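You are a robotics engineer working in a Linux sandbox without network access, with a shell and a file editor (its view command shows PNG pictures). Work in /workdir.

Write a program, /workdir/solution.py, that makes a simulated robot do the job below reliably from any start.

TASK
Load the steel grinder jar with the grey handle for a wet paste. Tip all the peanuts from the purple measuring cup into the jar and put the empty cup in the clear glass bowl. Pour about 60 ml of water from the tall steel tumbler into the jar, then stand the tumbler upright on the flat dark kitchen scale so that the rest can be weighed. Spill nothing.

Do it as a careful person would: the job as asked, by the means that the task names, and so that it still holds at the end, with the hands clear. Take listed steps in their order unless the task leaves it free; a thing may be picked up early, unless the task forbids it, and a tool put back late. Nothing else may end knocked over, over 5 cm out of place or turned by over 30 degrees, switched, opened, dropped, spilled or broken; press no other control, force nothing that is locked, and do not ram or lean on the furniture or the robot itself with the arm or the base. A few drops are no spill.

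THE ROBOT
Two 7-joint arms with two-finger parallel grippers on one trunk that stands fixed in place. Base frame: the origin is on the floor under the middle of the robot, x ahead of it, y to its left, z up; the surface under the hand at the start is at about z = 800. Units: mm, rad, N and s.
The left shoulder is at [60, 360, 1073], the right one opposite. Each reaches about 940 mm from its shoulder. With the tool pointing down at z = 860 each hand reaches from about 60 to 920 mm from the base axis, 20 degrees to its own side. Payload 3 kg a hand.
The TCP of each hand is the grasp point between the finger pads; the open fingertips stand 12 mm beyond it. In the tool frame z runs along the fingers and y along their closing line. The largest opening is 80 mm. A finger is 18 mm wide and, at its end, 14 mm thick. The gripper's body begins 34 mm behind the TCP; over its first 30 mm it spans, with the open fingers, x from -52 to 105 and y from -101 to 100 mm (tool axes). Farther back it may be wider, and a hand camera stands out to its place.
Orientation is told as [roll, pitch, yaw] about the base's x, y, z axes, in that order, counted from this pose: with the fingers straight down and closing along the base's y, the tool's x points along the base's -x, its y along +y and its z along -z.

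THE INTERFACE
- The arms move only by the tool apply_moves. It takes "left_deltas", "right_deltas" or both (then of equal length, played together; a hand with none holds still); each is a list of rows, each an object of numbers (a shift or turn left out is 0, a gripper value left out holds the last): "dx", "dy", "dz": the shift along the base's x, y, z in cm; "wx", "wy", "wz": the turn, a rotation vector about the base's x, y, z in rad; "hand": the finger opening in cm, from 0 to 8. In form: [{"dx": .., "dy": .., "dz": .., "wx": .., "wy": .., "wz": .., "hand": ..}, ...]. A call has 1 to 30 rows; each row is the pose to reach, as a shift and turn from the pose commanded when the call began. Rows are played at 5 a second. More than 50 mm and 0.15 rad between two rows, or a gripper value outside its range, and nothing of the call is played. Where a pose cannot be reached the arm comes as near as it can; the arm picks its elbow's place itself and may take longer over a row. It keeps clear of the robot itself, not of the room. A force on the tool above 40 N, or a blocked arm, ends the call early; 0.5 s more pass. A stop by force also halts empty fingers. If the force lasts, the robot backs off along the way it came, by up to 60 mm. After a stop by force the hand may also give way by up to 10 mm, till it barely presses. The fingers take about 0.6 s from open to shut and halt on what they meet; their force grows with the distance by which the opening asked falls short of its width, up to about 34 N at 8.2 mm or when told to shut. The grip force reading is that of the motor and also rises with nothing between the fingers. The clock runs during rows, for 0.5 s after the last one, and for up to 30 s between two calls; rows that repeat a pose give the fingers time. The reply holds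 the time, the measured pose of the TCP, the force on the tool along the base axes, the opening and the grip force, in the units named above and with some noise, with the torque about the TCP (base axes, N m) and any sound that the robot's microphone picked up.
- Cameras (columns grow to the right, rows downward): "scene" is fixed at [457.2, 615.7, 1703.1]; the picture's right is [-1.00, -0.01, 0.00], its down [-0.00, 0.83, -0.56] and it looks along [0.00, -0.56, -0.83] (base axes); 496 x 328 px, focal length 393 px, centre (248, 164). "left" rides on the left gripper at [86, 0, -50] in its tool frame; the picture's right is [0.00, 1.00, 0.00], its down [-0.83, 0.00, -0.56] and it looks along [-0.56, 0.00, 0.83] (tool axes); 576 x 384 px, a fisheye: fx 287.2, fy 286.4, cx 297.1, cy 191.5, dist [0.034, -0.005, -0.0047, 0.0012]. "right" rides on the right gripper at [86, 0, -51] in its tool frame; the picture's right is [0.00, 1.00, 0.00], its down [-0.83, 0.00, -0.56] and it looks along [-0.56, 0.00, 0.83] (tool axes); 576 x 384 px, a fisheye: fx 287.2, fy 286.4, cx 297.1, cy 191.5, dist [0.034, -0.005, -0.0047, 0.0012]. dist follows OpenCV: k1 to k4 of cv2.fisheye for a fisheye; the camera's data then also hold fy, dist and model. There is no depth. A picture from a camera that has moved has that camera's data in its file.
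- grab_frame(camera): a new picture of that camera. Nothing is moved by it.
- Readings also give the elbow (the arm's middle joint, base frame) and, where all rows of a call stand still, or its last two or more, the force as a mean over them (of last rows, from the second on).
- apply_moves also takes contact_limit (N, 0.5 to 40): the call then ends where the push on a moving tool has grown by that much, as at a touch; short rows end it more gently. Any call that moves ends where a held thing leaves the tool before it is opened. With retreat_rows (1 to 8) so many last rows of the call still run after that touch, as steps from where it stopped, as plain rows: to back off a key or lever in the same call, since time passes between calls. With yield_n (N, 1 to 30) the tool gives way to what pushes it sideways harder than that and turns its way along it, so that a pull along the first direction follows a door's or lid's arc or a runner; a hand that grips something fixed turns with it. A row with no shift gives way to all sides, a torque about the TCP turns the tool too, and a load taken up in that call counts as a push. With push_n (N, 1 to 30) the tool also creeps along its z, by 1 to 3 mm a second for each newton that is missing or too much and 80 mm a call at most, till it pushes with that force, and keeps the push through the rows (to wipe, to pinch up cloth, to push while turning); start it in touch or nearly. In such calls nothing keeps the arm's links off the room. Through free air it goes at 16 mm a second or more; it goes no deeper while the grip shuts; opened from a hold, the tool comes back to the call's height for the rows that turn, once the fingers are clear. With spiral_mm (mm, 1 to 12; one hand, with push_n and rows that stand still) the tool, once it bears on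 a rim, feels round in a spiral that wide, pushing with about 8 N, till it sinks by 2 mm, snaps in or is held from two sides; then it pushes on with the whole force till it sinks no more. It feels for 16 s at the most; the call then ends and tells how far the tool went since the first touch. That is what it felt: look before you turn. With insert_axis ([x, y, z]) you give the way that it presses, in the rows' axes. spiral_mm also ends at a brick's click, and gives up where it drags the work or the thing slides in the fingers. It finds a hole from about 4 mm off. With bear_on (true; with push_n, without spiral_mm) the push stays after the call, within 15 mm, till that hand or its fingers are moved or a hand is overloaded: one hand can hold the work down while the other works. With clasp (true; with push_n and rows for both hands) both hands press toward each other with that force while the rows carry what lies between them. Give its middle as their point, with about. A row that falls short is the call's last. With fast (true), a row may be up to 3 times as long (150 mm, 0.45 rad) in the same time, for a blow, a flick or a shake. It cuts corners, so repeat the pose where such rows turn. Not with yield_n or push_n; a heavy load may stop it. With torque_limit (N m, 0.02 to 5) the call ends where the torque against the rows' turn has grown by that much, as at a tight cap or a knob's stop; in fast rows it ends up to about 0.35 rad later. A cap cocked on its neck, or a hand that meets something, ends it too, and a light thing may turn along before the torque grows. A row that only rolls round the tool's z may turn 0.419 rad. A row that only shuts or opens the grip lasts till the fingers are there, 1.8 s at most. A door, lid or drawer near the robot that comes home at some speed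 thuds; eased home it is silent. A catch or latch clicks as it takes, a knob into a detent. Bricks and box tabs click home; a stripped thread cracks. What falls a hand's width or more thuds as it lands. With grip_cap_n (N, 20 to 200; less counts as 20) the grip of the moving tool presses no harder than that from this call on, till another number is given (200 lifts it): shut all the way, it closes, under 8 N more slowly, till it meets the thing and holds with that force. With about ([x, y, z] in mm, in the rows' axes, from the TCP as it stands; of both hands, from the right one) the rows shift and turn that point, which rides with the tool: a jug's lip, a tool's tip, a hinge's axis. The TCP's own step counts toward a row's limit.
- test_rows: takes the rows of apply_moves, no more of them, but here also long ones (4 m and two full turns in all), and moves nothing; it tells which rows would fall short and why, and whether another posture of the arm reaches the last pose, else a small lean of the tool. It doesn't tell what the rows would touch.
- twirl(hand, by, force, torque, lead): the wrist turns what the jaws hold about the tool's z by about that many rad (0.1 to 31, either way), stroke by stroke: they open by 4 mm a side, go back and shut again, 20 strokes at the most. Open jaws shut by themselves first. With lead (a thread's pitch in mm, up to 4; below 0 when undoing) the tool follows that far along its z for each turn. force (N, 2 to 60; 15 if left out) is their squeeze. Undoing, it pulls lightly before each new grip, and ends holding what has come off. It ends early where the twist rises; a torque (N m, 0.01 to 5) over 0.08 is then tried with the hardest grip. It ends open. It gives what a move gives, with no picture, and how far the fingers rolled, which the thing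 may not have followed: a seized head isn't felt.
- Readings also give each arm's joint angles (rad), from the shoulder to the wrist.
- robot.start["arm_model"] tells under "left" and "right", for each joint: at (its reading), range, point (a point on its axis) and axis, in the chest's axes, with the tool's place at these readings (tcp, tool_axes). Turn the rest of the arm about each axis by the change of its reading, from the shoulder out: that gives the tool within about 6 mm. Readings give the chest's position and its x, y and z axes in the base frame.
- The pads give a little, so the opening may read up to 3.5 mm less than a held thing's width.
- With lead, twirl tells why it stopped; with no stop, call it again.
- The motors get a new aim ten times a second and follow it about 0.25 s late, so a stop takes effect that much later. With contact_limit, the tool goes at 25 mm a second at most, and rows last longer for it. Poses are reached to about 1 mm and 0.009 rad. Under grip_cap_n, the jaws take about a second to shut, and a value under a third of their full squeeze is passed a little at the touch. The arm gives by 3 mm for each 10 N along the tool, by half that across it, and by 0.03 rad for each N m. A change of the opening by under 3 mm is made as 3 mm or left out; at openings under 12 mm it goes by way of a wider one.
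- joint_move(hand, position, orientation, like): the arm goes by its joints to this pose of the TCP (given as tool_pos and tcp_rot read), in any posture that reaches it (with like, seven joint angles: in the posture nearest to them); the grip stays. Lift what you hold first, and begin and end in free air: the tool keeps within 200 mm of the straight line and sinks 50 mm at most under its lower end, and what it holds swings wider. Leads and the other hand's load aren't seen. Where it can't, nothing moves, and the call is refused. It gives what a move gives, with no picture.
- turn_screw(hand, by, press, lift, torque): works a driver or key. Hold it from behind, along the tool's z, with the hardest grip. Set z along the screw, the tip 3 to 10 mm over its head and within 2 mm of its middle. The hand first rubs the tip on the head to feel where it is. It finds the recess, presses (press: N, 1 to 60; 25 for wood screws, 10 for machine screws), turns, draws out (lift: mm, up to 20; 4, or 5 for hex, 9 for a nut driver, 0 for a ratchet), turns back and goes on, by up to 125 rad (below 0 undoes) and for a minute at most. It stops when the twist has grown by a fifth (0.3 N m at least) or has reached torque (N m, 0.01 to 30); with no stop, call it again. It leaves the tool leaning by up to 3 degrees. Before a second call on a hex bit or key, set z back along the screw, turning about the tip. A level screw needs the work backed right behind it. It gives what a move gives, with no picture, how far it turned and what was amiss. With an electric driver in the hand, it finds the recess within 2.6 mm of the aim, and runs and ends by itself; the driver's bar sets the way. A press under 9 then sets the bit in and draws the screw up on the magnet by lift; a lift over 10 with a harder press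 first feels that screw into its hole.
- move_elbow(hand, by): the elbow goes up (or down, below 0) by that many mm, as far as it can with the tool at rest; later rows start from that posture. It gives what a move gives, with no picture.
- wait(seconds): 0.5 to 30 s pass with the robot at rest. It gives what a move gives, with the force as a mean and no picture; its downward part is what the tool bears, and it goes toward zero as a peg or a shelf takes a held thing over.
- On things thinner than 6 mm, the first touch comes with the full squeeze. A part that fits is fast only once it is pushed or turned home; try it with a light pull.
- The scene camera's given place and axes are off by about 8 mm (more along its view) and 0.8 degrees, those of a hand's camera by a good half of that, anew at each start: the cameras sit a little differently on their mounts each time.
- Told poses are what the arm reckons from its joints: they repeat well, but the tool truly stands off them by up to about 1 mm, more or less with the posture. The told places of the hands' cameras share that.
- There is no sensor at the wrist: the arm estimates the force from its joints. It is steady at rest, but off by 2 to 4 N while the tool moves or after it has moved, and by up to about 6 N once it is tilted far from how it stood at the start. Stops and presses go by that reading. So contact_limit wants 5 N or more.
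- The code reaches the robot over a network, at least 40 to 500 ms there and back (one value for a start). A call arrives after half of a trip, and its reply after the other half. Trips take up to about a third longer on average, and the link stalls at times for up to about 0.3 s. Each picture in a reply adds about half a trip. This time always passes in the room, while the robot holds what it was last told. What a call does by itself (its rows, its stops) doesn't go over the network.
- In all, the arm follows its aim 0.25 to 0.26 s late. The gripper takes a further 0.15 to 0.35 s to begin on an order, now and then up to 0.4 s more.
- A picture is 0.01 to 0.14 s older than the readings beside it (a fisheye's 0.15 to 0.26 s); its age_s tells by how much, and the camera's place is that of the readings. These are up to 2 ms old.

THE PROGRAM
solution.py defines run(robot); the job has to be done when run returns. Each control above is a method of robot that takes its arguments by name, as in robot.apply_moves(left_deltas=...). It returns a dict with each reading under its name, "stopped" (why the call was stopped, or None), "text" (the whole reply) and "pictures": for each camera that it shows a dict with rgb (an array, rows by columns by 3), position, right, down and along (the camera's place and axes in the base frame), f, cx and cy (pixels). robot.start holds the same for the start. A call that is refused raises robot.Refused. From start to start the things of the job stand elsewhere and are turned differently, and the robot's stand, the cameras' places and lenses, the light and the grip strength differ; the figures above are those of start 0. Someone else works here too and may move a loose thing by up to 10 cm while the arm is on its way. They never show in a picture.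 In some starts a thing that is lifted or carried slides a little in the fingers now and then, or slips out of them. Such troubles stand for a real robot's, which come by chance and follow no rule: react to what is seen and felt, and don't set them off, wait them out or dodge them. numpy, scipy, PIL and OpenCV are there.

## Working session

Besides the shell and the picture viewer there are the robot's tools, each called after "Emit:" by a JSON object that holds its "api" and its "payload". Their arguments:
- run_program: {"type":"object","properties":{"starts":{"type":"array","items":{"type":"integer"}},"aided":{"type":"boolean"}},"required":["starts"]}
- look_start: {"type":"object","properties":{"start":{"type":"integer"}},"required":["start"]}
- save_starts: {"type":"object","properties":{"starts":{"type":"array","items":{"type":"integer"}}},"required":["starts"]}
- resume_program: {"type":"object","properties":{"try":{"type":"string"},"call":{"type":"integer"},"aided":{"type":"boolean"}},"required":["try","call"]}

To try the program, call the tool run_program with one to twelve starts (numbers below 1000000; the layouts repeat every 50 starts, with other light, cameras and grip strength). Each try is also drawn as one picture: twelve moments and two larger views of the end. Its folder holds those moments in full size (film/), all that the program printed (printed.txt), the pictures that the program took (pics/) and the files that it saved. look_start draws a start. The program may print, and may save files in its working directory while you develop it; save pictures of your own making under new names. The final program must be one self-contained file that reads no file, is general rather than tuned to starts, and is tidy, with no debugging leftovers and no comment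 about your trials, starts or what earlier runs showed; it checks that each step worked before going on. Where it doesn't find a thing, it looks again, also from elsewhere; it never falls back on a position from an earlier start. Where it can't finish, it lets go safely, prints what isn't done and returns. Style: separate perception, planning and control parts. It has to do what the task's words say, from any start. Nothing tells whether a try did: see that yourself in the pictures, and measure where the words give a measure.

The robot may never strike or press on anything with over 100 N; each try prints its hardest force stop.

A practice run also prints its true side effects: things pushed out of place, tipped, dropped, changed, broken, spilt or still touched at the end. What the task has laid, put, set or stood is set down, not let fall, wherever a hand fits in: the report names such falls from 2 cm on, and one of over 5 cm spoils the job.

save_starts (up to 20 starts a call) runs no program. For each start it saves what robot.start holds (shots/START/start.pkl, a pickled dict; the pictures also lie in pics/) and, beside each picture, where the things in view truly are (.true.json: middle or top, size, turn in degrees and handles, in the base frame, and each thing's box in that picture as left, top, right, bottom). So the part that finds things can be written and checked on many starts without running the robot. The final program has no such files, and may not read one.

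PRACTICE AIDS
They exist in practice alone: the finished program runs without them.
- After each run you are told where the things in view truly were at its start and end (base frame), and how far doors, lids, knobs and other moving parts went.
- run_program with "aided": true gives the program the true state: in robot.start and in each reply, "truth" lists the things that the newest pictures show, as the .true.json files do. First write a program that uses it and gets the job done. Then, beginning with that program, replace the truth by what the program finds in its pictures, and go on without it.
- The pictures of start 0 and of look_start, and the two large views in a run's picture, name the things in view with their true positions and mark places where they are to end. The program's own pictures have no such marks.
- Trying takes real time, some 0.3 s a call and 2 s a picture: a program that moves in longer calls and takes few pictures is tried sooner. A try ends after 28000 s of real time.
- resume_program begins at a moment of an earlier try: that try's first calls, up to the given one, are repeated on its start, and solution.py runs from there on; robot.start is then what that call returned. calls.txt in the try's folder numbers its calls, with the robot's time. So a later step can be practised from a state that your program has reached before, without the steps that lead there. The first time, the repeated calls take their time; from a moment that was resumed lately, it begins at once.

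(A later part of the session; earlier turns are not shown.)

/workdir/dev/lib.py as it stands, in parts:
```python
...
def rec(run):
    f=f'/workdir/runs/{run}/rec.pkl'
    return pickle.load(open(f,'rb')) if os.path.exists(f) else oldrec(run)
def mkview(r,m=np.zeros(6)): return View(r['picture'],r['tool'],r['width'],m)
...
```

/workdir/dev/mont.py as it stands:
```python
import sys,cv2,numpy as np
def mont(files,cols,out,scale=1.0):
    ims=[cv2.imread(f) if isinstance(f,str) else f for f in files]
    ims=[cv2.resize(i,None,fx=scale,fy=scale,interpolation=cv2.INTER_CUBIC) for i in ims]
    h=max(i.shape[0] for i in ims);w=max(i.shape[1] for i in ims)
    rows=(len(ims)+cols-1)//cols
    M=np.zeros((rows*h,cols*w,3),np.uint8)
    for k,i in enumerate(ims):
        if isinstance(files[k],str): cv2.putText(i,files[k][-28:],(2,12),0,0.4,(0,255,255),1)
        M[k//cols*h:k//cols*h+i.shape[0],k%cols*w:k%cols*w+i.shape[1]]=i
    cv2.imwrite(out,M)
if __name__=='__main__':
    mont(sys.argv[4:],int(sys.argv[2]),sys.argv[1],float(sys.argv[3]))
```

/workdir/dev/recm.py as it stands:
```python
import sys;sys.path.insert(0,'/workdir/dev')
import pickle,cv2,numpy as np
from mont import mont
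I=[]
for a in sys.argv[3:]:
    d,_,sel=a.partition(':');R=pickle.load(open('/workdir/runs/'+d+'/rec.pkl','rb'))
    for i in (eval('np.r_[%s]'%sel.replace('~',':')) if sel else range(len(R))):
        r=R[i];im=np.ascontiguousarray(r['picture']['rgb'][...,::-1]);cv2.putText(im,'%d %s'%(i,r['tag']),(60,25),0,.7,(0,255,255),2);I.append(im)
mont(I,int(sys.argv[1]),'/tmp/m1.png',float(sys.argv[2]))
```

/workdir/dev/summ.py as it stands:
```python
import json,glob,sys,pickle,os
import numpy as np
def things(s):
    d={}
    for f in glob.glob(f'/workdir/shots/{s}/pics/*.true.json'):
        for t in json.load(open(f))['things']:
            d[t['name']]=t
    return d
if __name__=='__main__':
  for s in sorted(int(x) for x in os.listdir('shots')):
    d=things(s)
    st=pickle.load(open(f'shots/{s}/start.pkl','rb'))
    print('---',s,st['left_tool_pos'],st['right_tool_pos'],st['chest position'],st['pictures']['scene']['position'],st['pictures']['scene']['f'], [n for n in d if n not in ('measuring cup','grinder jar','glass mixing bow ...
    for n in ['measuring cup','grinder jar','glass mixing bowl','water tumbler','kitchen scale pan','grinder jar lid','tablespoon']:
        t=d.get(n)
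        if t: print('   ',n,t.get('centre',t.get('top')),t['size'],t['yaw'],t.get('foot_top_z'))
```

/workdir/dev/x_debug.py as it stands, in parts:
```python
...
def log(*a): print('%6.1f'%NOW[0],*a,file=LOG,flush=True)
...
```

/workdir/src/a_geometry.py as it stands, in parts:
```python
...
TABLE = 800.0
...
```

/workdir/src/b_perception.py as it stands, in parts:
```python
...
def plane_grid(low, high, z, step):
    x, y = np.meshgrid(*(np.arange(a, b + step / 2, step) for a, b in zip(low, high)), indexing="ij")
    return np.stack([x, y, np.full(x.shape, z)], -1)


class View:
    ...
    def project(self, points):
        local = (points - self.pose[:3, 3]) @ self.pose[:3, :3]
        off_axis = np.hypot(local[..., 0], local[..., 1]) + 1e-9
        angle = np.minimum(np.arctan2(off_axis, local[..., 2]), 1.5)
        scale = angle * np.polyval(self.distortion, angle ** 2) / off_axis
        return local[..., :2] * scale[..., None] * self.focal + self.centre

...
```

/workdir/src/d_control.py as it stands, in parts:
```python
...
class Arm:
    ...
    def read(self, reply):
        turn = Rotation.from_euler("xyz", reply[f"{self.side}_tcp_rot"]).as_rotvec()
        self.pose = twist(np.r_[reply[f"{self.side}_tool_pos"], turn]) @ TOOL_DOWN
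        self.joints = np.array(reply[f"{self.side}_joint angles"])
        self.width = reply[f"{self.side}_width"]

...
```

View /workdir/runs/016_start3/film.png

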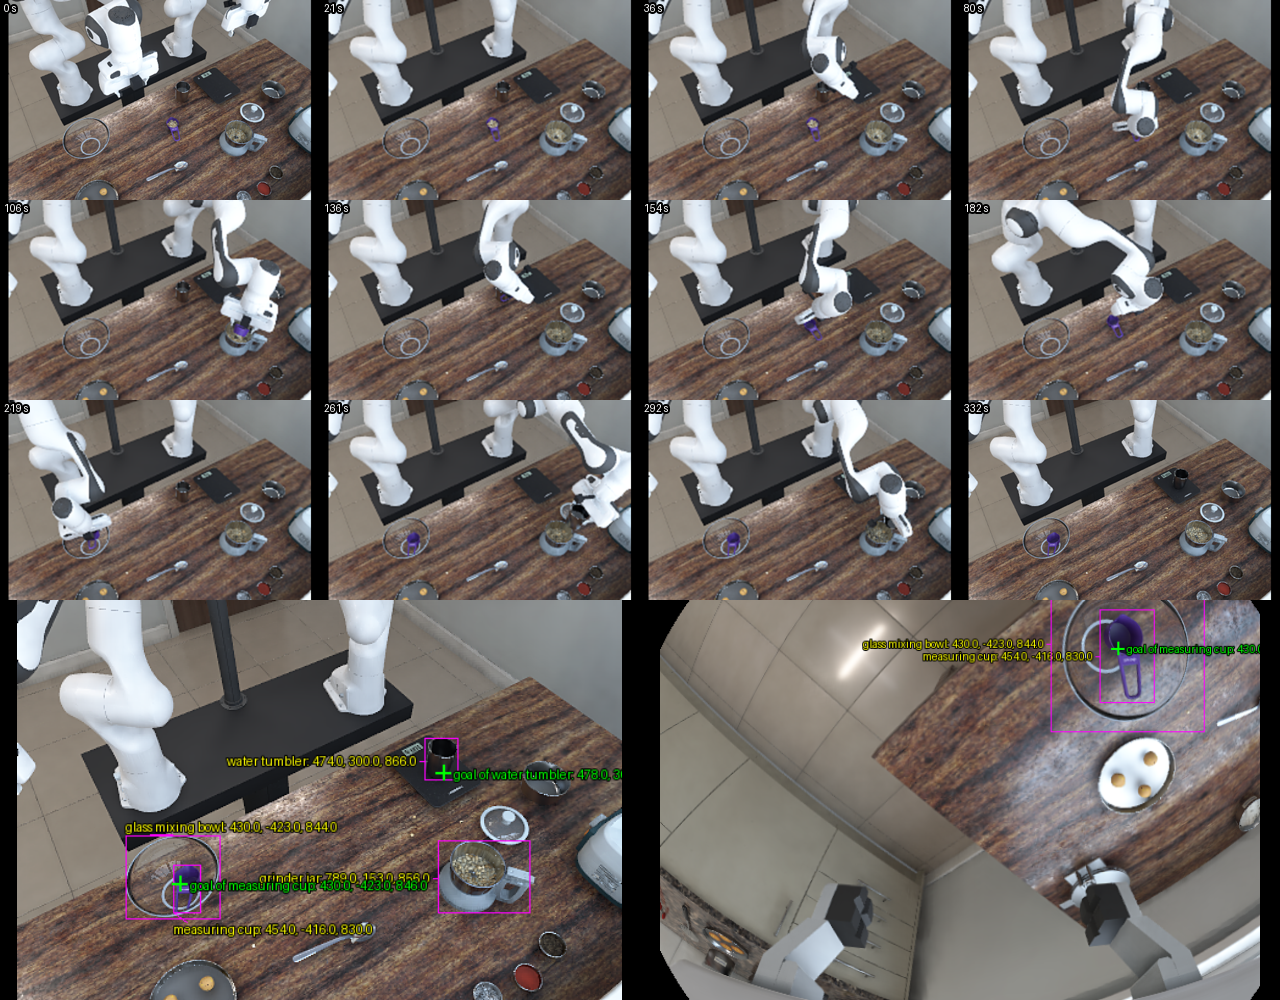

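```bash
cd /workdir && cat > dev/lg.sh <<'EOF'
grep -v -E "confirm|take_posture|survey" /workdir/runs/$1/log.txt | sed -E 's/ q \[[^]]*\]//' | cut -c1-${2:-170}
EOF
sh dev/lg.sh 016_start2 | sed -n '8,200p'
```

```text
  33.8 best_pick ['cup'] (Pick left 8.7 <419.1 -200.0 800.0 yaw 179.5 tilt 0.0> Grip L-0 lean36 [0.82 0.74 0.05 1.24 0.43 1.6  0.78], False) () 
  71.8 PIC 6 ['take_stock', 'pick_up'] ([453.0, -201.0, 817.0], -1.0, 0)
  73.9   pick_up l [415.9, -198.5, 890.8] w 80.0 F [-0.7, -0.5, 1.6] 
  75.1 PIC 7 ['aim_anew', 'pick_up'] ([453.0, -201.0, 817.0], -1.0, 0)
  76.7   pick_up l [416.6, -198.4, 875.2] w 80.0 F [-1.5, 1.1, 0.5] 
  79.4   feel<pick_up l [417.4, -199.0, 832.4] w 80.0 F [-1.0, -0.2, 0.7] 
  81.3   set_opening<pick_up l [417.4, -198.8, 833.6] w 56.5 F [-2.6, 0.8, 1.0] 
  84.3   pick_up l [417.0, -199.1, 973.9] w 56.5 F [-1.3, 1.1, -0.8] 
  84.3 route ['left'] Route 3.1 [240.  20.   0.  24.] [ 0.33  0.85 -0.11  1.05  0.58  1.65  0.86] () 
  92.5    l [702.5, 80.5, 973.3] w 56.5 F [-0.6, -2.1, 0.6] 
  93.8 PIC 8 ['take_stock'] ([730.0, 103.0, 957.0], 40.0, 0)
  93.8 held_pose ['cup'] <702.5 81.2 938.9 yaw -140.5 tilt 1.2> ((0.51, 0.89)) rel <-0.4 -0.6 -1.5 yaw -0.4 tilt 1.0>
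  97.4   tilt<pour_peanuts l [698.2, 72.3, 985.5] w 56.5 F [-2.3, 2.9, -0.8] 
  98.7 PIC 9 ['check_before_flow', 'pour_peanuts'] ([725.0, 96.0, 1000.0], 31.0, 50)
  98.7 held_pose ['cup'] <710.0 94.8 961.8 yaw -134.7 tilt 48.0> ((0.51, 0.89)) rel <1.8 -0.3 -1.7 yaw -2.1 tilt -1.9>
 105.0   tilt<pour_peanuts l [681.5, 43.9, 963.1] w 56.5 F [-1.3, 5.2, 1.5] 
 106.3 PIC 10 ['pour_peanuts'] ([691.0, 37.0, 1000.0], -83.0, 120)
 106.3 peanuts_show [] False (0) 
 111.6   tilt<pour_peanuts l [701.6, 79.5, 975.8] w 56.5 F [-1.9, 1.3, 0.7] 
 112.9 PIC 11 ['pour_peanuts'] ([729.0, 103.0, 959.0], 40.0, 0)
 112.9 held_pose ['cup'] <701.0 80.2 941.6 yaw -140.7 tilt 0.2> ((0.51, 0.93)) rel <0.4 -1.0 -1.1 yaw -0.7 tilt -0.1>
 112.9 peanuts_show [] False (0) 
 114.2    l [701.9, 79.9, 973.2] w 56.5 F [-1.9, 0.0, -1.3] 
 114.2 route ['left'] Route 6.1 <375.6 -419.5 828.2 yaw -45.0 tilt 15.6> [ 0.93  0.86  0.4   1.25 -0.92  0.62 -2.17] () 
 120.1    l [422.0, -40.5, 973.0] w 56.5 F [-0.9, 0.2, -2.3] 
 125.9    l [422.1, -40.5, 972.9] w 56.5 F [-2.0, 1.4, 1.7] 
 131.7    l [374.3, -419.4, 973.4] w 56.5 F [-1.5, -1.4, -1.3] 
 132.9 PIC 12 ['take_stock', 'put_away'] ([350.0, -394.0, 957.0], 135.0, 1)
 132.9 held_pose ['cup'] <376.0 -420.1 938.9 yaw -45.6 tilt -1.5> ((0.52, 0.85)) rel <1.5 0.2 -1.6 yaw -0.6 tilt -1.4>
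 135.7   set_down<put_away l [376.2, -429.1, 972.4] w 56.5 F [-1.7, -0.1, -0.1]  left hand out of reach, approached as far as the arm can: row 5 (row 5: the arm would mee
 137.5   recover l [375.9, -428.7, 973.1] w 56.5 F [-1.7, -0.1, -0.2] 
 137.5 route ['left'] Route 4.1 <375.8 -440.4 828.2 yaw -75.0 tilt 15.6> [ 0.55  1.27  1.17  1.13 -1.34  0.76 -2.76] () 
 139.9    l [376.1, -440.7, 973.3] w 56.5 F [-2.0, 0.8, 0.3] 
 141.1 PIC 13 ['take_stock', 'put_away'] ([367.0, -407.0, 956.0], 105.0, 1)
 141.1 held_pose ['cup'] <376.2 -440.9 938.9 yaw -75.6 tilt 0.4> ((0.51, 0.85)) rel <0.2 -0.0 -1.4 yaw -0.4 tilt 0.3>
 143.6   set_down<put_away l [371.3, -449.0, 905.0] w 56.5 F [-3.2, 1.3, 0.4] 
 144.8 PIC 14 ['set_down', 'put_away'] ([363.0, -412.0, 896.0], 107.0, 15)
 144.8 held_pose ['cup'] <375.1 -441.9 871.5 yaw -70.5 tilt 14.9> ((0.51, 0.87)) rel <1.4 -0.2 -1.4 yaw 4.6 tilt -1.3>
 146.8   set_down<put_away l [371.4, -448.5, 873.4] w 56.5 F [-0.3, -0.8, 0.4] 
 148.9   feel<set_down<put_away l [371.5, -448.1, 861.8] w 56.5 F [0.2, -0.1, 3.1] 
 150.3   set_opening<let_go<set_down<put_away l [371.4, -448.5, 861.4] w 69.6 F [-0.4, 0.9, -0.6] 
 152.7   rise<let_go<set_down<put_away l [371.2, -448.8, 961.1] w 69.6 F [-0.2, 1.3, 0.8] 
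 154.0 PIC 15 ['put_away'] ([338.0, -416.0, 824.0], 117.0, 2)
 154.0 cup_shows_in [] True () 
 154.0 best_pick ['tumbler'] (Pick right 0.7 <294.1 85.3 800.0 yaw -150.0 tilt 0.0> Grip L-0 lean34 [0.96 0.24 0.03 1.86 0.25 1.58 0.4 ], False) () 
 171.2 PIC 16 ['take_stock', 'pick_up'] ([293.0, 85.0, 848.0], -82.0, 0)
 173.2   pick_up r [293.3, 84.9, 939.1] w 80.0 F [-3.2, -0.6, -1.6] 
 174.5 PIC 17 ['aim_anew', 'pick_up'] ([293.0, 85.0, 848.0], -82.0, 0)
 176.1   pick_up r [293.6, 84.9, 923.5] w 80.0 F [-4.9, 0.2, -1.1] 
 178.8   feel<pick_up r [292.9, 85.4, 880.7] w 80.0 F [-2.0, -0.4, -0.1] 
 180.2   set_opening<pick_up r [293.0, 85.3, 880.8] w 70.2 F [-1.4, -0.7, 0.0] 
 183.2   pick_up r [293.2, 85.3, 1021.5] w 70.2 F [-3.8, -0.9, -6.3] 
 183.2 route ['right'] Route 0.4 [120.   0.   0.   0.] [ 0.52  0.78 -0.26  1.1   0.76  1.47  1.21] () 
 189.5    r [712.0, -0.4, 1020.7] w 70.2 F [-6.8, -2.1, -3.9] 
 190.8 PIC 18 ['take_stock'] ([711.0, 0.0, 988.0], -171.0, 0)
 190.8 held_pose ['tumbler'] <712.2 0.3 941.7 yaw 119.8 tilt 0.1> ((0.62, 1.00)) rel <0.6 -0.8 1.6 yaw 0.0 tilt -0.0>
 192.3 PIC 19 ['water_left', 'pour_water'] ([711.0, 0.0, 988.0], -171.0, 0)
 192.3 measure_water [] (<712.7 -0.4 941.7 yaw 120.0 tilt 0.6>, 157.16) ((0.62, 1.00), 0.89, (0.62, 1.00), 0.89) 
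 196.8   tilt<pour_water r [711.0, 1.1, 967.2] w 70.2 F [-4.4, -0.7, -1.7] 
 198.0 PIC 20 ['check_before_flow', 'pour_water'] ([723.0, -20.0, 945.0], -165.0, 47)
 198.0 held_pose ['tumbler'] <741.4 -49.9 913.8 yaw 120.1 tilt 47.9> ((0.62, 0.85)) rel <-0.3 0.1 -0.5 yaw 0.0 tilt 0.0>
 203.6   tilt<pour_water r [706.8, 6.6, 958.1] w 69.9 F [-4.0, -0.8, -3.1] 
 209.8   pour_water r [706.8, 6.5, 958.0] w 69.9 F [-3.9, -0.7, -3.1] 
 214.2   tilt<pour_water r [710.8, -0.1, 997.9] w 69.9 F [-3.6, -1.2, -1.9] 
 215.4 PIC 21 ['water_left', 'pour_water'] ([710.0, 0.0, 965.0], -171.0, 1)
 215.4 measure_water [] (<711.5 0.6 918.5 yaw 120.0 tilt 0.0>, 96.48) ((0.62, 1.00), 0.86, (0.62, 1.00), 0.86) 
 217.1    r [710.5, 0.3, 1019.3] w 69.9 F [-5.3, -1.3, -2.4] 
 217.1 route ['right'] Route 0.1 <425.0 249.0 818.0 yaw 150.0 tilt 0.0> [ 0.94  0.62 -0.07  1.36  0.65  1.34  1.2 ] () 
 221.3    r [424.9, 247.3, 1019.7] w 69.9 F [-3.1, -2.4, -2.9] 
 222.6 PIC 22 ['take_stock', 'put_away'] ([424.0, 247.0, 986.0], -142.0, 1)
 222.6 held_pose ['tumbler'] <425.6 247.5 939.7 yaw 149.7 tilt 0.2> ((0.62, 1.00)) rel <-0.3 0.4 -0.7 yaw -0.0 tilt -0.0>
 224.5   set_down<put_away r [430.7, 247.5, 942.0] w 69.9 F [-5.3, -1.1, -2.5] 
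 225.8 PIC 23 ['set_down', 'put_away'] ([430.0, 248.0, 909.0], -142.0, 1)
 225.8 held_pose ['tumbler'] <431.5 248.3 862.6 yaw 149.7 tilt 0.2> ((0.62, 1.00)) rel <-0.5 -0.1 -0.6 yaw -0.0 tilt -0.0>
 227.7   set_down<put_away r [431.2, 247.7, 908.7] w 69.9 F [-3.7, -1.7, 0.4] 
 230.3   feel<set_down<put_away r [431.0, 247.8, 899.0] w 69.9 F [-3.0, -0.7, 0.2] stopped in row 10 (right hand): the force on the tool changed by as much as was asked; 
 231.7   set_opening<let_go<set_down<put_away r [431.0, 247.8, 898.9] w 80.0 F [-3.2, -0.7, 0.5] 
 234.1   rise<let_go<set_down<put_away r [431.3, 247.4, 999.0] w 80.0 F [-4.9, -1.8, 0.1] 
 235.4 PIC 24 ['put_away'] ([430.0, 248.0, 866.0], -142.0, 0)
 235.4 held_pose ['tumbler'] <431.0 247.9 818.8 yaw 150.0 tilt -0.0> ((1.00, 1.00)) rel <-0.5 0.9 0.8 yaw -0.0 tilt -0.0>
 240.6 real 475.8984589576721
```

```bash
cd /workdir && ls runs/016_start3/film; python3 - <<'EOF'
import cv2,glob,numpy as np
f=sorted(glob.glob('runs/016_start3/film/*.png'))
a,b=cv2.imread(f[1]),cv2.imread(f[-1]);print(a.shape)
h,w=a.shape[:2]
c=lambda x:cv2.resize(x[int(h*.3):int(h*.85),int(w*.4):int(w*.92)],None,fx=2,fy=2,interpolation=cv2.INTER_CUBIC)
cv2.imwrite('/tmp/m1.png',np.hstack([c(a),c(b)]))
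EOF
grep -h "out of reach" runs/016*/log.txt | cut -c1-520; grep -h measure_water runs/016*/log.txt | cut -c1-140; grep -B12 -A8 "set_opening<pick_up.* w 80" runs/016_start4/log.txt | sed -E 's/ q \[[^]]*\]//' | cut -c1-170
```

```text
00_0s.png
01_21s.png
02_36s.png
03_80s.png
04_106s.png
05_136s.png
06_154s.png
07_182s.png
08_219s.png
09_261s.png
10_292s.png
11_332s.png
(400, 640, 3)
 135.7   set_down<put_away l [376.2, -429.1, 972.4] w 56.5 F [-1.7, -0.1, -0.1] q [ 0.81  1.2   1.02  0.88 -1.37  1.2  -2.31]  left hand out of reach, approached as far as the arm can: row 5 (row 5: the arm would meet the other arm; short by 22.0 mm and 0.052 rad)
 169.6 measure_water [] (<651.6 154.4 941.1 yaw 30.0 tilt 0.4>, 155.66) ((0.65, 0.90), 0.98, (0.65, 0.90), 0.98) 
 192.8 measure_water [] (<652.2 154.9 917.7 yaw 30.0 tilt -0.5>, 101.39) ((0.66, 0.99), 0.94, (0.66, 0.99), 0.94) 
 214.2 measure_water [] (<652.6 154.6 918.2 yaw 30.0 tilt -0.7>, 91.24) ((0.67, 0.89), 0.92, (0.67, 0.89), 0.92) 
 265.7 measure_water [] (<576.5 129.9 941.1 yaw 30.0 tilt 0.9>, 155.40) ((0.63, 0.75), 0.89, (0.63, 0.77), 0.89) 
 289.6 measure_water [] (<578.6 131.7 918.5 yaw 30.0 tilt -0.1>, 98.47) ((0.63, 0.74), 0.92, (0.63, 0.74), 0.92) 
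 192.3 measure_water [] (<712.7 -0.4 941.7 yaw 120.0 tilt 0.6>, 157.16) ((0.62, 1.00), 0.89, (0.62, 1.00), 0.89) 
 215.4 measure_water [] (<711.5 0.6 918.5 yaw 120.0 tilt 0.0>, 96.48) ((0.62, 1.00), 0.86, (0.62, 1.00), 0.86) 
 263.8 measure_water [] (<785.7 190.1 940.5 yaw -105.0 tilt 0.4>, 157.97) ((0.73, 1.00), 0.99, (0.73, 1.00), 0.99) 
 287.0 measure_water [] (<785.6 190.5 926.2 yaw -105.0 tilt -0.3>, 105.66) ((0.73, 1.00), 0.95, (0.73, 1.00), 0.95) 
 308.4 measure_water [] (<785.0 190.1 926.5 yaw -105.0 tilt -0.6>, 95.79) ((0.72, 1.00), 0.95, (0.73, 1.00), 0.95) 
 278.6 measure_water [] (<668.1 91.9 941.2 yaw 60.0 tilt 0.8>, 156.39) ((0.70, 0.96), 0.97, (0.70, 0.91), 0.97) 
 302.7 measure_water [] (<668.0 95.0 918.9 yaw 60.0 tilt -0.2>, 99.29) ((0.71, 1.00), 0.94, (0.71, 1.00), 0.96) 
 182.1 measure_water [] (<776.2 -45.2 941.1 yaw 40.0 tilt 1.0>, 153.67) ((0.57, 0.75), 0.92, (0.56, 0.75), 0.92) 
 205.2 measure_water [] (<776.3 -42.4 918.0 yaw 40.0 tilt -0.3>, 96.90) ((0.56, 0.84), 0.81, (0.56, 0.83), 0.83) 
```

View /tmp/m1.png

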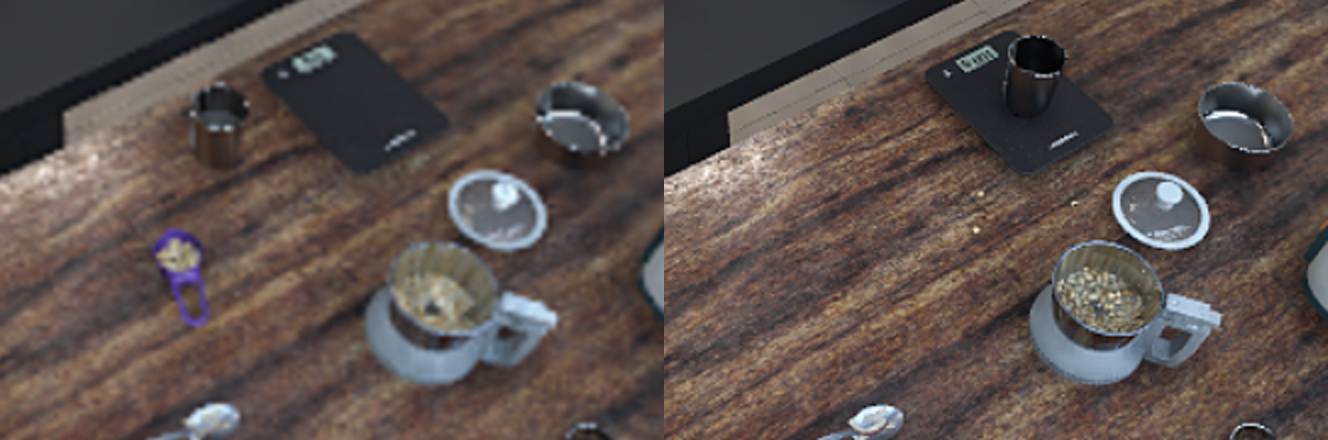

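```bash
cd /workdir && python3 - <<'EOF'
import sys;sys.path.insert(0,'dev')
from lib import *
R=rec('016_start3')
grid=plane_grid((420,0),(760,340),TABLE,0.7)
ims=[]
for i in (3,5,len(R)-1):
    r=R[i];m=[x for x in R if x['side']==r['side']][-1]['mount'];v=mkview(r,m)
    px=v.project(grid).astype(np.float32)
    ims.append(cv2.remap(np.asarray(r['picture']['rgb'],np.uint8)[...,::-1].copy(),px,None,cv2.INTER_CUBIC))
cv2.imwrite('/tmp/m1.png',np.hstack(ims))
EOF
sh dev/lg.sh 016_start4 | sed -n '8,26p'
```

```text
  38.4 best_pick ['cup'] (Pick left 8.4 <392.7 12.7 800.0 yaw 120.7 tilt 0.0> Grip L-0 lean36 [ 0.86  0.29 -0.01  1.91 -0.11  1.56 -0.15], False) () 
  75.9 PIC 6 ['take_stock', 'pick_up'] ([408.0, -16.0, 817.0], -59.0, 0)
  78.2   pick_up l [392.1, 12.6, 890.6] w 79.9 F [-0.7, -0.6, 1.0] 
  79.6 PIC 7 ['aim_anew', 'pick_up'] ([408.0, -16.0, 817.0], -59.0, 0)
  81.5   pick_up l [391.4, 14.0, 874.6] w 79.9 F [-0.3, -0.9, 0.7] 
  84.4   feel<pick_up l [391.3, 14.0, 833.0] w 79.9 F [-0.5, 0.0, 1.0] 
  86.4   set_opening<pick_up l [391.3, 14.0, 833.1] w 56.7 F [-0.6, 0.0, 1.2] 
  89.5   pick_up l [391.0, 14.0, 972.4] w 56.7 F [-0.3, -0.6, -1.9] 
  89.5 route ['left'] Route 3.1 [120.   0. 100.  24.] [ 0.49  0.27 -0.09  2.09 -0.96  0.48 -1.59] () 
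  97.6    l [659.2, 127.3, 973.1] w 56.7 F [1.2, -1.4, -2.6] 
  99.0 PIC 8 ['take_stock'] ([627.0, 116.0, 955.0], -160.0, 2)
  99.0 held_pose ['cup'] <661.5 127.0 939.3 yaw 20.3 tilt -1.8> ((0.54, 0.89)) rel <2.3 -1.2 -0.8 yaw 0.3 tilt -1.7>
 105.5   tilt<pour_peanuts l [709.2, 116.6, 985.2] w 56.7 F [-0.9, -3.2, -0.9] 
 106.9 PIC 9 ['check_before_flow', 'pour_peanuts'] ([726.0, 86.0, 999.0], -60.0, 47)
 106.9 held_pose ['cup'] <721.2 95.1 960.6 yaw 120.8 tilt 46.7> ((0.54, 0.77)) rel <2.8 0.1 -1.4 yaw 1.5 tilt -3.2>
 113.8   tilt<pour_peanuts l [692.3, 146.3, 962.8] w 56.7 F [2.0, -3.9, -2.4] 
 115.2 PIC 10 ['pour_peanuts'] ([690.0, 149.0, 1000.0], 122.0, 121)
 115.2 peanuts_show [] False (0) 
 119.8   tilt<pour_peanuts l [700.6, 111.0, 987.0] w 56.7 F [1.4, -1.4, -0.5] 
```

View /tmp/m1.png

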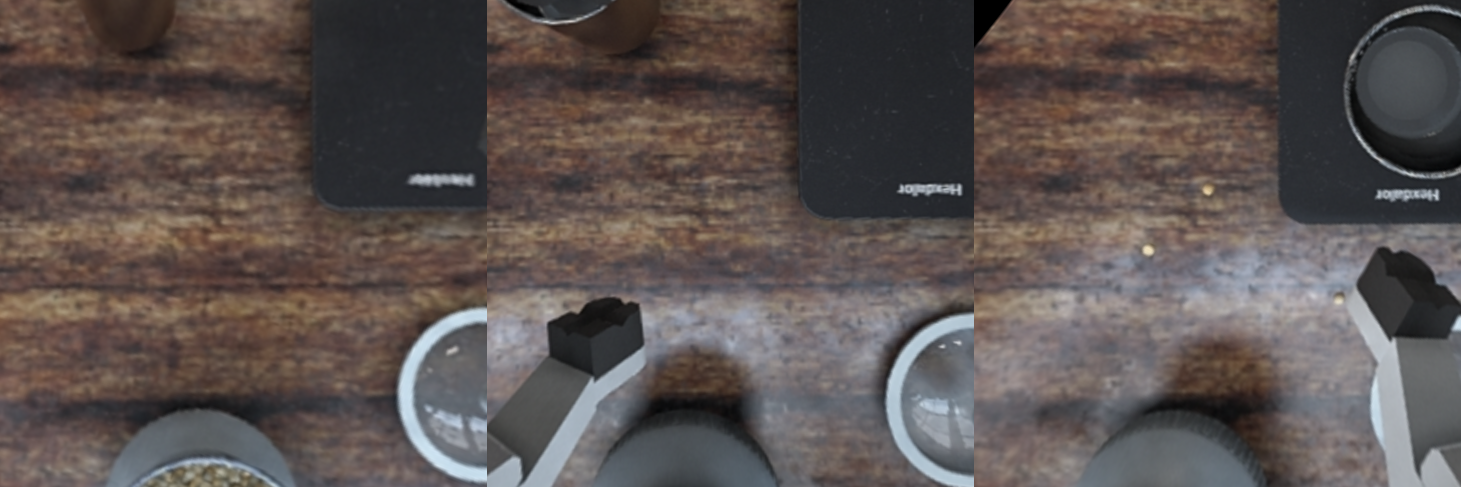

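```bash
cd /workdir && sh dev/lg.sh 016_start3 | sed -n '8,60p' | cut -c1-140; python3 dev/recm.py 3 0.85 016_start3:11~16; python3 - <<'EOF'
import cv2,glob,numpy as np
ims=[]
for s in (0,2,4,6,10,3):
    b=cv2.imread(sorted(glob.glob(f'/workdir/runs/016_start{s}/film/*.png'))[-1]);ims.append(b[100:])
cv2.imwrite('/tmp/m2.png',np.vstack([np.hstack(ims[i:i+2]) for i in (0,2,4)]))
EOF
```

```text
  35.5 best_pick ['cup'] (Pick left 8.8 <543.4 -47.0 800.0 yaw 158.7 tilt 0.0> Grip L-0 lean36 [0.63 0.81 0.02 1.08 0.15 1.86 0.27], False) 
  72.7 PIC 6 ['take_stock', 'pick_up'] ([576.0, -60.0, 817.0], -22.0, 0)
  74.8   pick_up l [542.2, -46.7, 890.2] w 80.1 F [1.4, -0.8, 0.9] 
  76.0 PIC 7 ['aim_anew', 'pick_up'] ([576.0, -60.0, 817.0], -22.0, 0)
  77.6   pick_up l [543.1, -47.0, 874.8] w 80.1 F [0.9, -0.7, 1.8] 
  80.4   feel<pick_up l [543.4, -46.8, 832.5] w 80.1 F [1.0, -1.1, 1.8] 
  82.3   set_opening<pick_up l [543.3, -47.0, 832.6] w 56.8 F [0.6, -1.1, 1.6] 
  85.3   pick_up l [543.6, -46.6, 973.0] w 56.8 F [0.8, -0.2, 0.1] 
  85.3 route ['left'] Route 3.4 [120.   0. 100.  24.] [ 0.34  0.46  0.03  1.82 -0.89  0.53 -1.73] () 
  93.6    l [532.8, 99.6, 972.4] w 56.6 F [1.2, -0.4, 2.0] 
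  98.4    l [738.5, 126.9, 973.0] w 56.6 F [0.8, -0.5, 0.4] 
  99.7 PIC 8 ['take_stock'] ([704.0, 117.0, 957.0], -163.0, 2)
  99.7 held_pose ['cup'] <738.6 125.5 939.6 yaw 17.6 tilt -0.2> ((0.52, 0.84)) rel <-0.0 -1.2 -0.3 yaw -2.6 tilt -0.2>
 105.9   tilt<pour_peanuts l [786.1, 114.7, 985.1] w 56.6 F [-0.2, -1.3, 0.0] 
 107.2 PIC 9 ['check_before_flow', 'pour_peanuts'] ([802.0, 82.0, 1002.0], -65.0, 50)
 107.2 held_pose ['cup'] <799.7 92.8 961.5 yaw 116.5 tilt 47.9> ((0.55, 0.76)) rel <1.5 -0.5 -1.5 yaw -4.9 tilt -2.2>
 113.8   tilt<pour_peanuts l [769.2, 143.4, 962.0] w 56.6 F [1.7, -1.0, -2.3] 
 115.1 PIC 10 ['pour_peanuts'] ([767.0, 148.0, 1001.0], 117.0, 122)
 115.1 peanuts_show [] False (1) 
 119.4   tilt<pour_peanuts l [777.7, 108.5, 986.4] w 56.6 F [0.5, -0.1, 0.4] 
 123.8   tilt<pour_peanuts l [737.8, 126.2, 975.7] w 56.6 F [2.1, -1.4, 1.5] 
 125.1 PIC 11 ['pour_peanuts'] ([704.0, 113.0, 961.0], -159.0, 3)
 125.1 held_pose ['cup'] <737.5 124.7 942.6 yaw 22.2 tilt 1.9> ((0.52, 0.85)) rel <-1.2 -0.7 1.1 yaw 2.6 tilt 2.0>
 125.1 peanuts_show [] False (0) 
 126.5    l [737.1, 125.8, 973.2] w 56.6 F [2.3, -1.6, 3.1] 
 126.5 route ['left'] None () 
 126.5 route ['left'] Route 1.8 <540.9 -58.2 800.0 yaw 178.8 tilt 0.0> [0.59 0.72 0.02 1.25 0.34 1.69 0.58] () 
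 135.8   put_back l [529.9, 94.8, 972.9] w 56.6 F [1.1, -1.5, 3.3] 
 140.8   put_back l [541.2, -59.4, 972.8] w 56.6 F [0.7, 0.0, 0.0] 
 142.1 PIC 12 ['take_stock', 'put_back'] ([577.0, -62.0, 956.0], -2.0, 2)
 142.1 held_pose ['cup'] <541.4 -60.0 939.0 yaw 177.6 tilt -1.5> ((0.51, 0.81)) rel <-0.4 1.6 -0.4 yaw -0.8 tilt -1.4>
 144.2   set_down<put_back l [541.0, -59.5, 877.7] w 56.3 F [-1.2, -0.7, 0.5] 
 145.4 PIC 13 ['set_down', 'put_back'] ([578.0, -64.0, 861.0], -5.0, 5)
 145.4 held_pose ['cup'] <541.8 -59.5 843.3 yaw 176.2 tilt -1.0> ((0.52, 0.73)) rel <-0.8 1.3 -1.2 yaw -2.7 tilt -1.0>
 147.4   set_down<put_back l [539.9, -58.4, 846.0] w 55.7 F [0.2, -1.4, 1.4] 
 150.0   feel<set_down<put_back l [540.4, -58.9, 835.5] w 55.7 F [0.3, -1.1, 1.3] stopped in row 10 (left hand): the force on the tool chang
 151.4   set_opening<let_go<set_down<put_back l [539.6, -58.2, 835.3] w 69.7 F [0.2, -0.7, 1.0] 
 153.8   rise<let_go<set_down<put_back l [539.5, -58.4, 935.3] w 69.7 F [1.0, -1.0, -0.2] 
 153.8 best_pick ['cup'] (Pick right 1.0 <540.9 -58.2 800.0 yaw 178.8 tilt 0.0> Grip L-0 lean28 [0.46 0.42 0.02 1.72 0.22 1.45 0.43], False)
 170.1 PIC 14 ['take_stock', 'pick_up'] ([574.0, -63.0, 817.0], -5.0, 0)
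 172.2   pick_up r [537.0, -61.3, 890.5] w 80.1 F [0.6, 0.8, 1.4] 
 173.4 PIC 15 ['aim_anew', 'pick_up'] ([515.0, -126.0, 817.0], -10.0, 0)
 175.8   rise<recover r [536.8, -60.9, 979.6] w 80.1 F [-1.0, 0.7, 1.7] 
 175.8 best_pick ['cup'] (Pick right 1.0 <537.5 -60.3 800.0 yaw 175.0 tilt 0.0> Grip L-0 lean28 [0.45 0.39 0.03 1.75 0.25 1.42 0.48], False)
 183.2 PIC 16 ['take_stock', 'pick_up'] ([515.0, -126.0, 817.0], -10.0, 0)
 185.6   seek<take_stock<pick_up r [596.9, -66.2, 1083.4] w 80.1 F [-1.3, 1.2, 0.4] 
 186.8 PIC 17 ['seek', 'take_stock', 'pick_up'] ([515.0, -126.0, 817.0], -10.0, 0)
 189.2   seek<take_stock<pick_up r [536.9, -60.9, 973.7] w 80.1 F [0.7, 1.0, 1.2] 
 189.2 locate ['cup'] <482.5 -117.2 800.0 yaw 167.1 tilt 0.0> ((cup, locate, 0.87)) 
 191.0   rise<recover r [537.2, -60.3, 980.1] w 80.1 F [-0.5, 1.0, 0.4] 
 191.0 best_pick ['cup'] (Pick right 0.9 <482.5 -117.2 800.0 yaw 167.1 tilt 0.0> Grip L-0 lean28 [0.37 0.17 0.04 2.09 0.29 1.3  0.51], False
 199.0 PIC 18 ['take_stock', 'pick_up'] ([515.0, -126.0, 817.0], -10.0, 0)
 201.0   pick_up r [480.2, -118.2, 890.7] w 80.1 F [-1.0, 1.2, 1.6] 
```

View /tmp/m1.png

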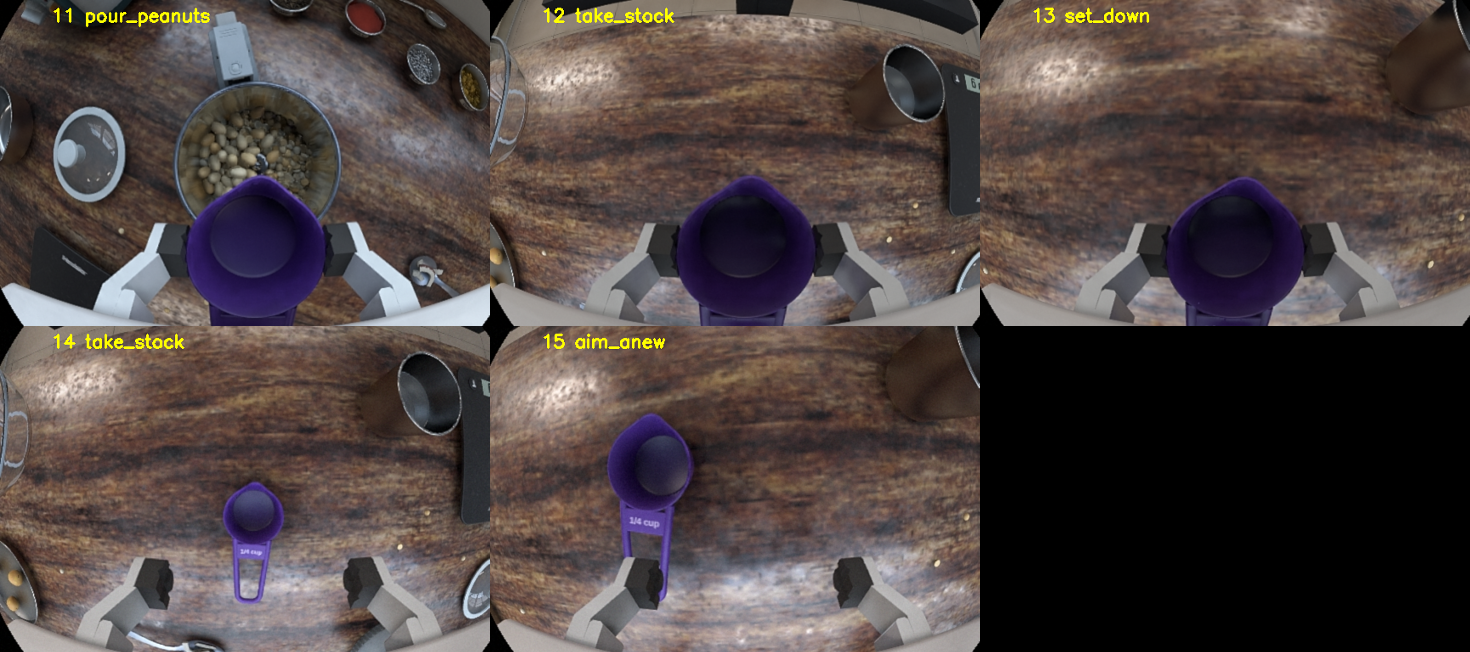

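View /tmp/m2.png

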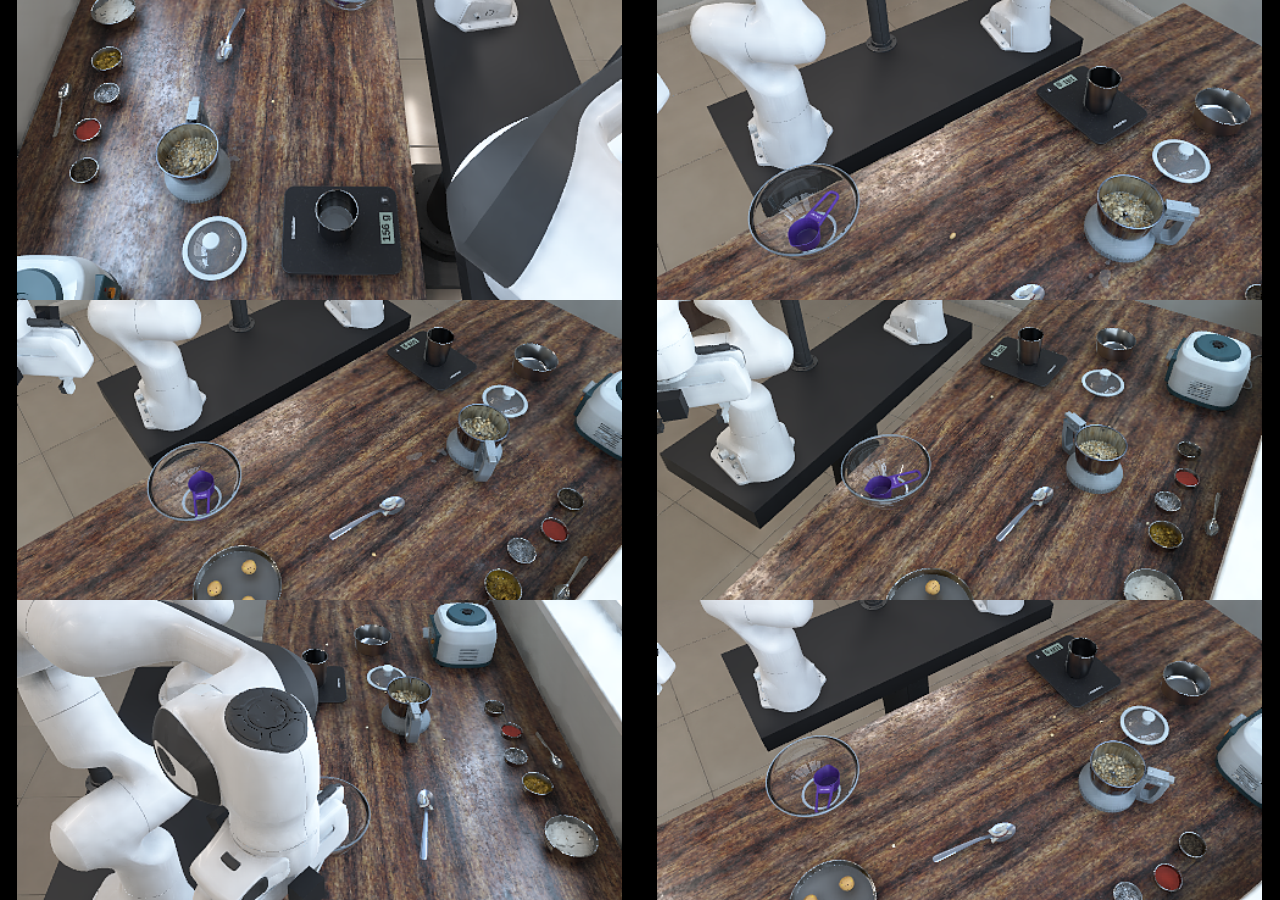

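```bash
cd /workdir && python3 - <<'EOF'
import sys;sys.path.insert(0,'dev')
from lib import *
R=rec('016_start3')
im=lambda r:np.asarray(r['picture']['rgb'],np.uint8)[...,::-1]
z=lambda a,f:cv2.resize(a,None,fx=f,fy=f,interpolation=cv2.INTER_CUBIC)
R4=rec('016_start4')
cv2.imwrite('/tmp/m1.png',np.hstack([z(im(R[8])[80:384,120:420],1.6),z(im(R[9])[80:384,140:440],1.6),z(im(R[11])[80:384,120:420],1.6)]))
ims=[]
for s in ('008_start0','009_start10','009_start15','009_start7','010_start1','010_start4'):
    b=cv2.imread(sorted(glob.glob(f'/workdir/runs/{s}/film/*.png'))[-1]);ims.append(b[100:]);print(s,open(f'runs/{s}/printed.txt').read()[-100:])
cv2.imwrite('/tmp/m2.png',np.vstack([np.hstack(ims[i:i+2]) for i in (0,2,4)]))
EOF
grep -h -i -E "sound|heard|thud|click" runs/016_start*/log.txt | cut -c1-300 | head
```

```text
008_start0 328.0, 823.0], 'size': [129.0, 58.0, 35.0], 'yaw': -176.0, 'tilt': 1, 'foot_top_z': [804.0, 841.0]}

009_start10 46.9

009_start15 49.5

009_start7 52.3

010_start1 Poured 54 ml of water.
The job is done.

010_start4 new: the cup has been moved.
Trying anew: the cup has slid.
Poured 56 ml of water.
The job is done.
```

View /tmp/m1.png

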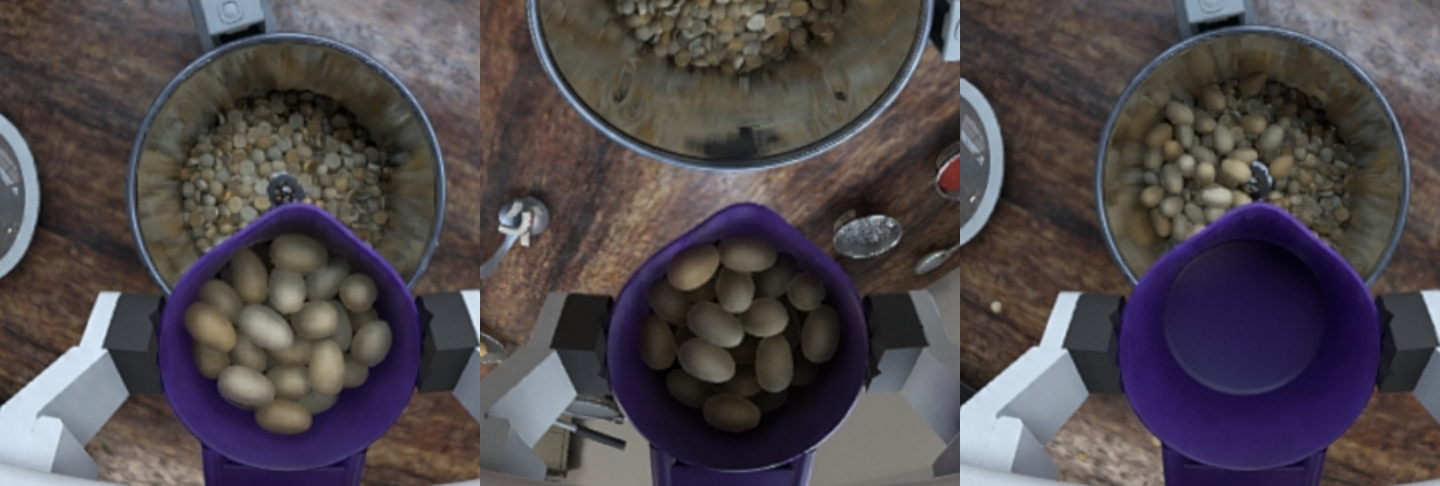

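View /tmp/m2.png

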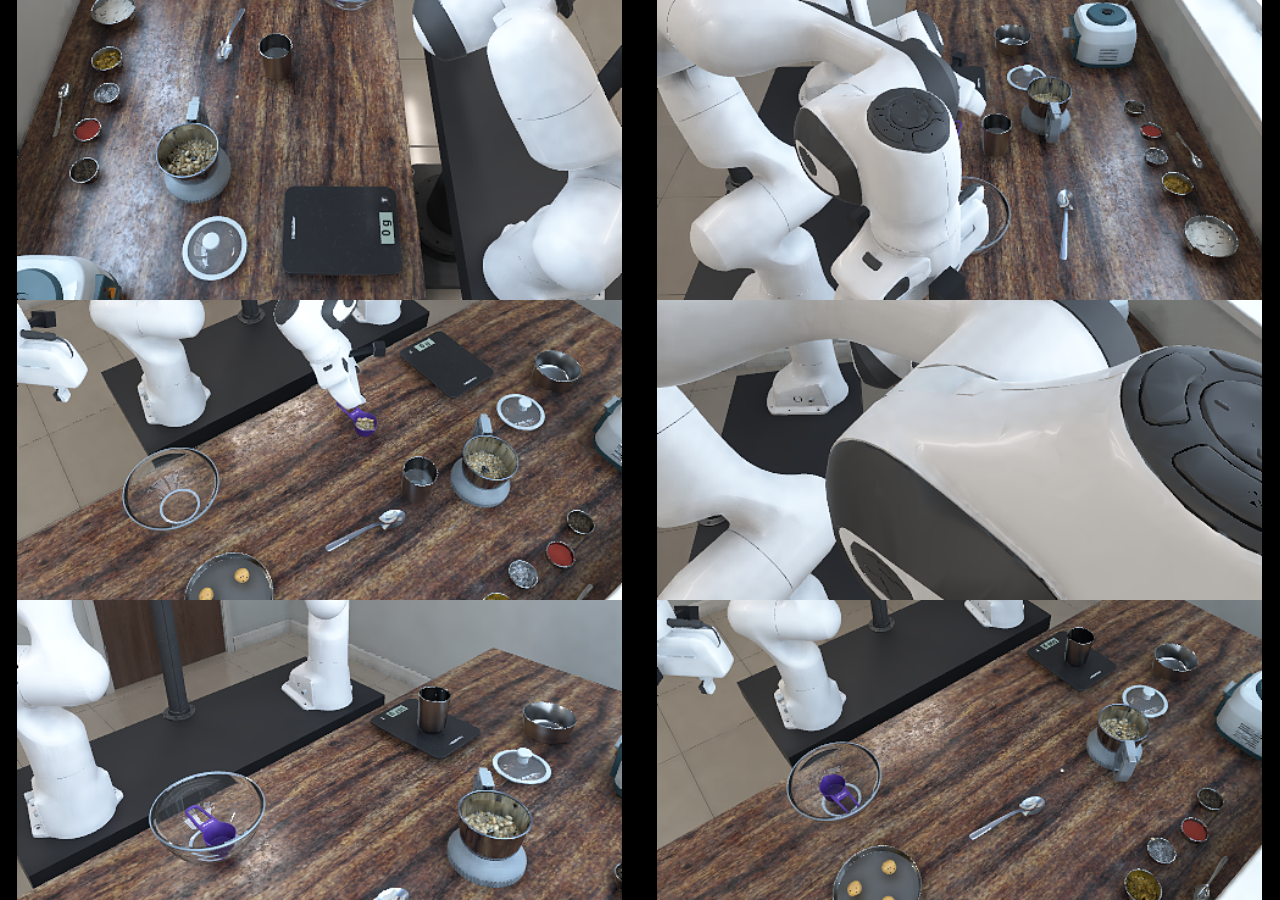

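```bash
cd /workdir && grep PIC runs/016_start4/log.txt | cut -c1-70 | tail -12; python3 dev/recm.py 3 0.85 016_start2:11,12,18 016_start4:11,25,28
```

```text
 226.8 PIC 20 ['take_stock', 'put_away'] ([431.0, -424.0, 953.0], 0.0,
 231.3 PIC 21 ['set_down', 'put_away'] ([425.0, -431.0, 890.0], -3.0, 
 241.3 PIC 22 ['put_away'] ([413.0, -457.0, 824.0], -28.0, 2)
 256.7 PIC 23 ['take_stock', 'pick_up'] ([580.0, -97.0, 848.0], -95.0,
 260.4 PIC 24 ['aim_anew', 'pick_up'] ([580.0, -97.0, 848.0], -95.0, 0
 276.9 PIC 25 ['take_stock'] ([668.0, 94.0, 988.0], -80.0, 0)
 278.6 PIC 26 ['water_left', 'pour_water'] ([668.0, 94.0, 988.0], -80.
 284.6 PIC 27 ['check_before_flow', 'pour_water'] ([655.0, 75.0, 944.0
 302.7 PIC 28 ['water_left', 'pour_water'] ([667.0, 97.0, 965.0], -77.
 310.1 PIC 29 ['take_stock', 'put_away'] ([421.0, 300.0, 986.0], -32.0
 313.8 PIC 30 ['set_down', 'put_away'] ([424.0, 298.0, 910.0], -32.0, 
 323.9 PIC 31 ['put_away'] ([424.0, 298.0, 866.0], -32.0, 0)
```

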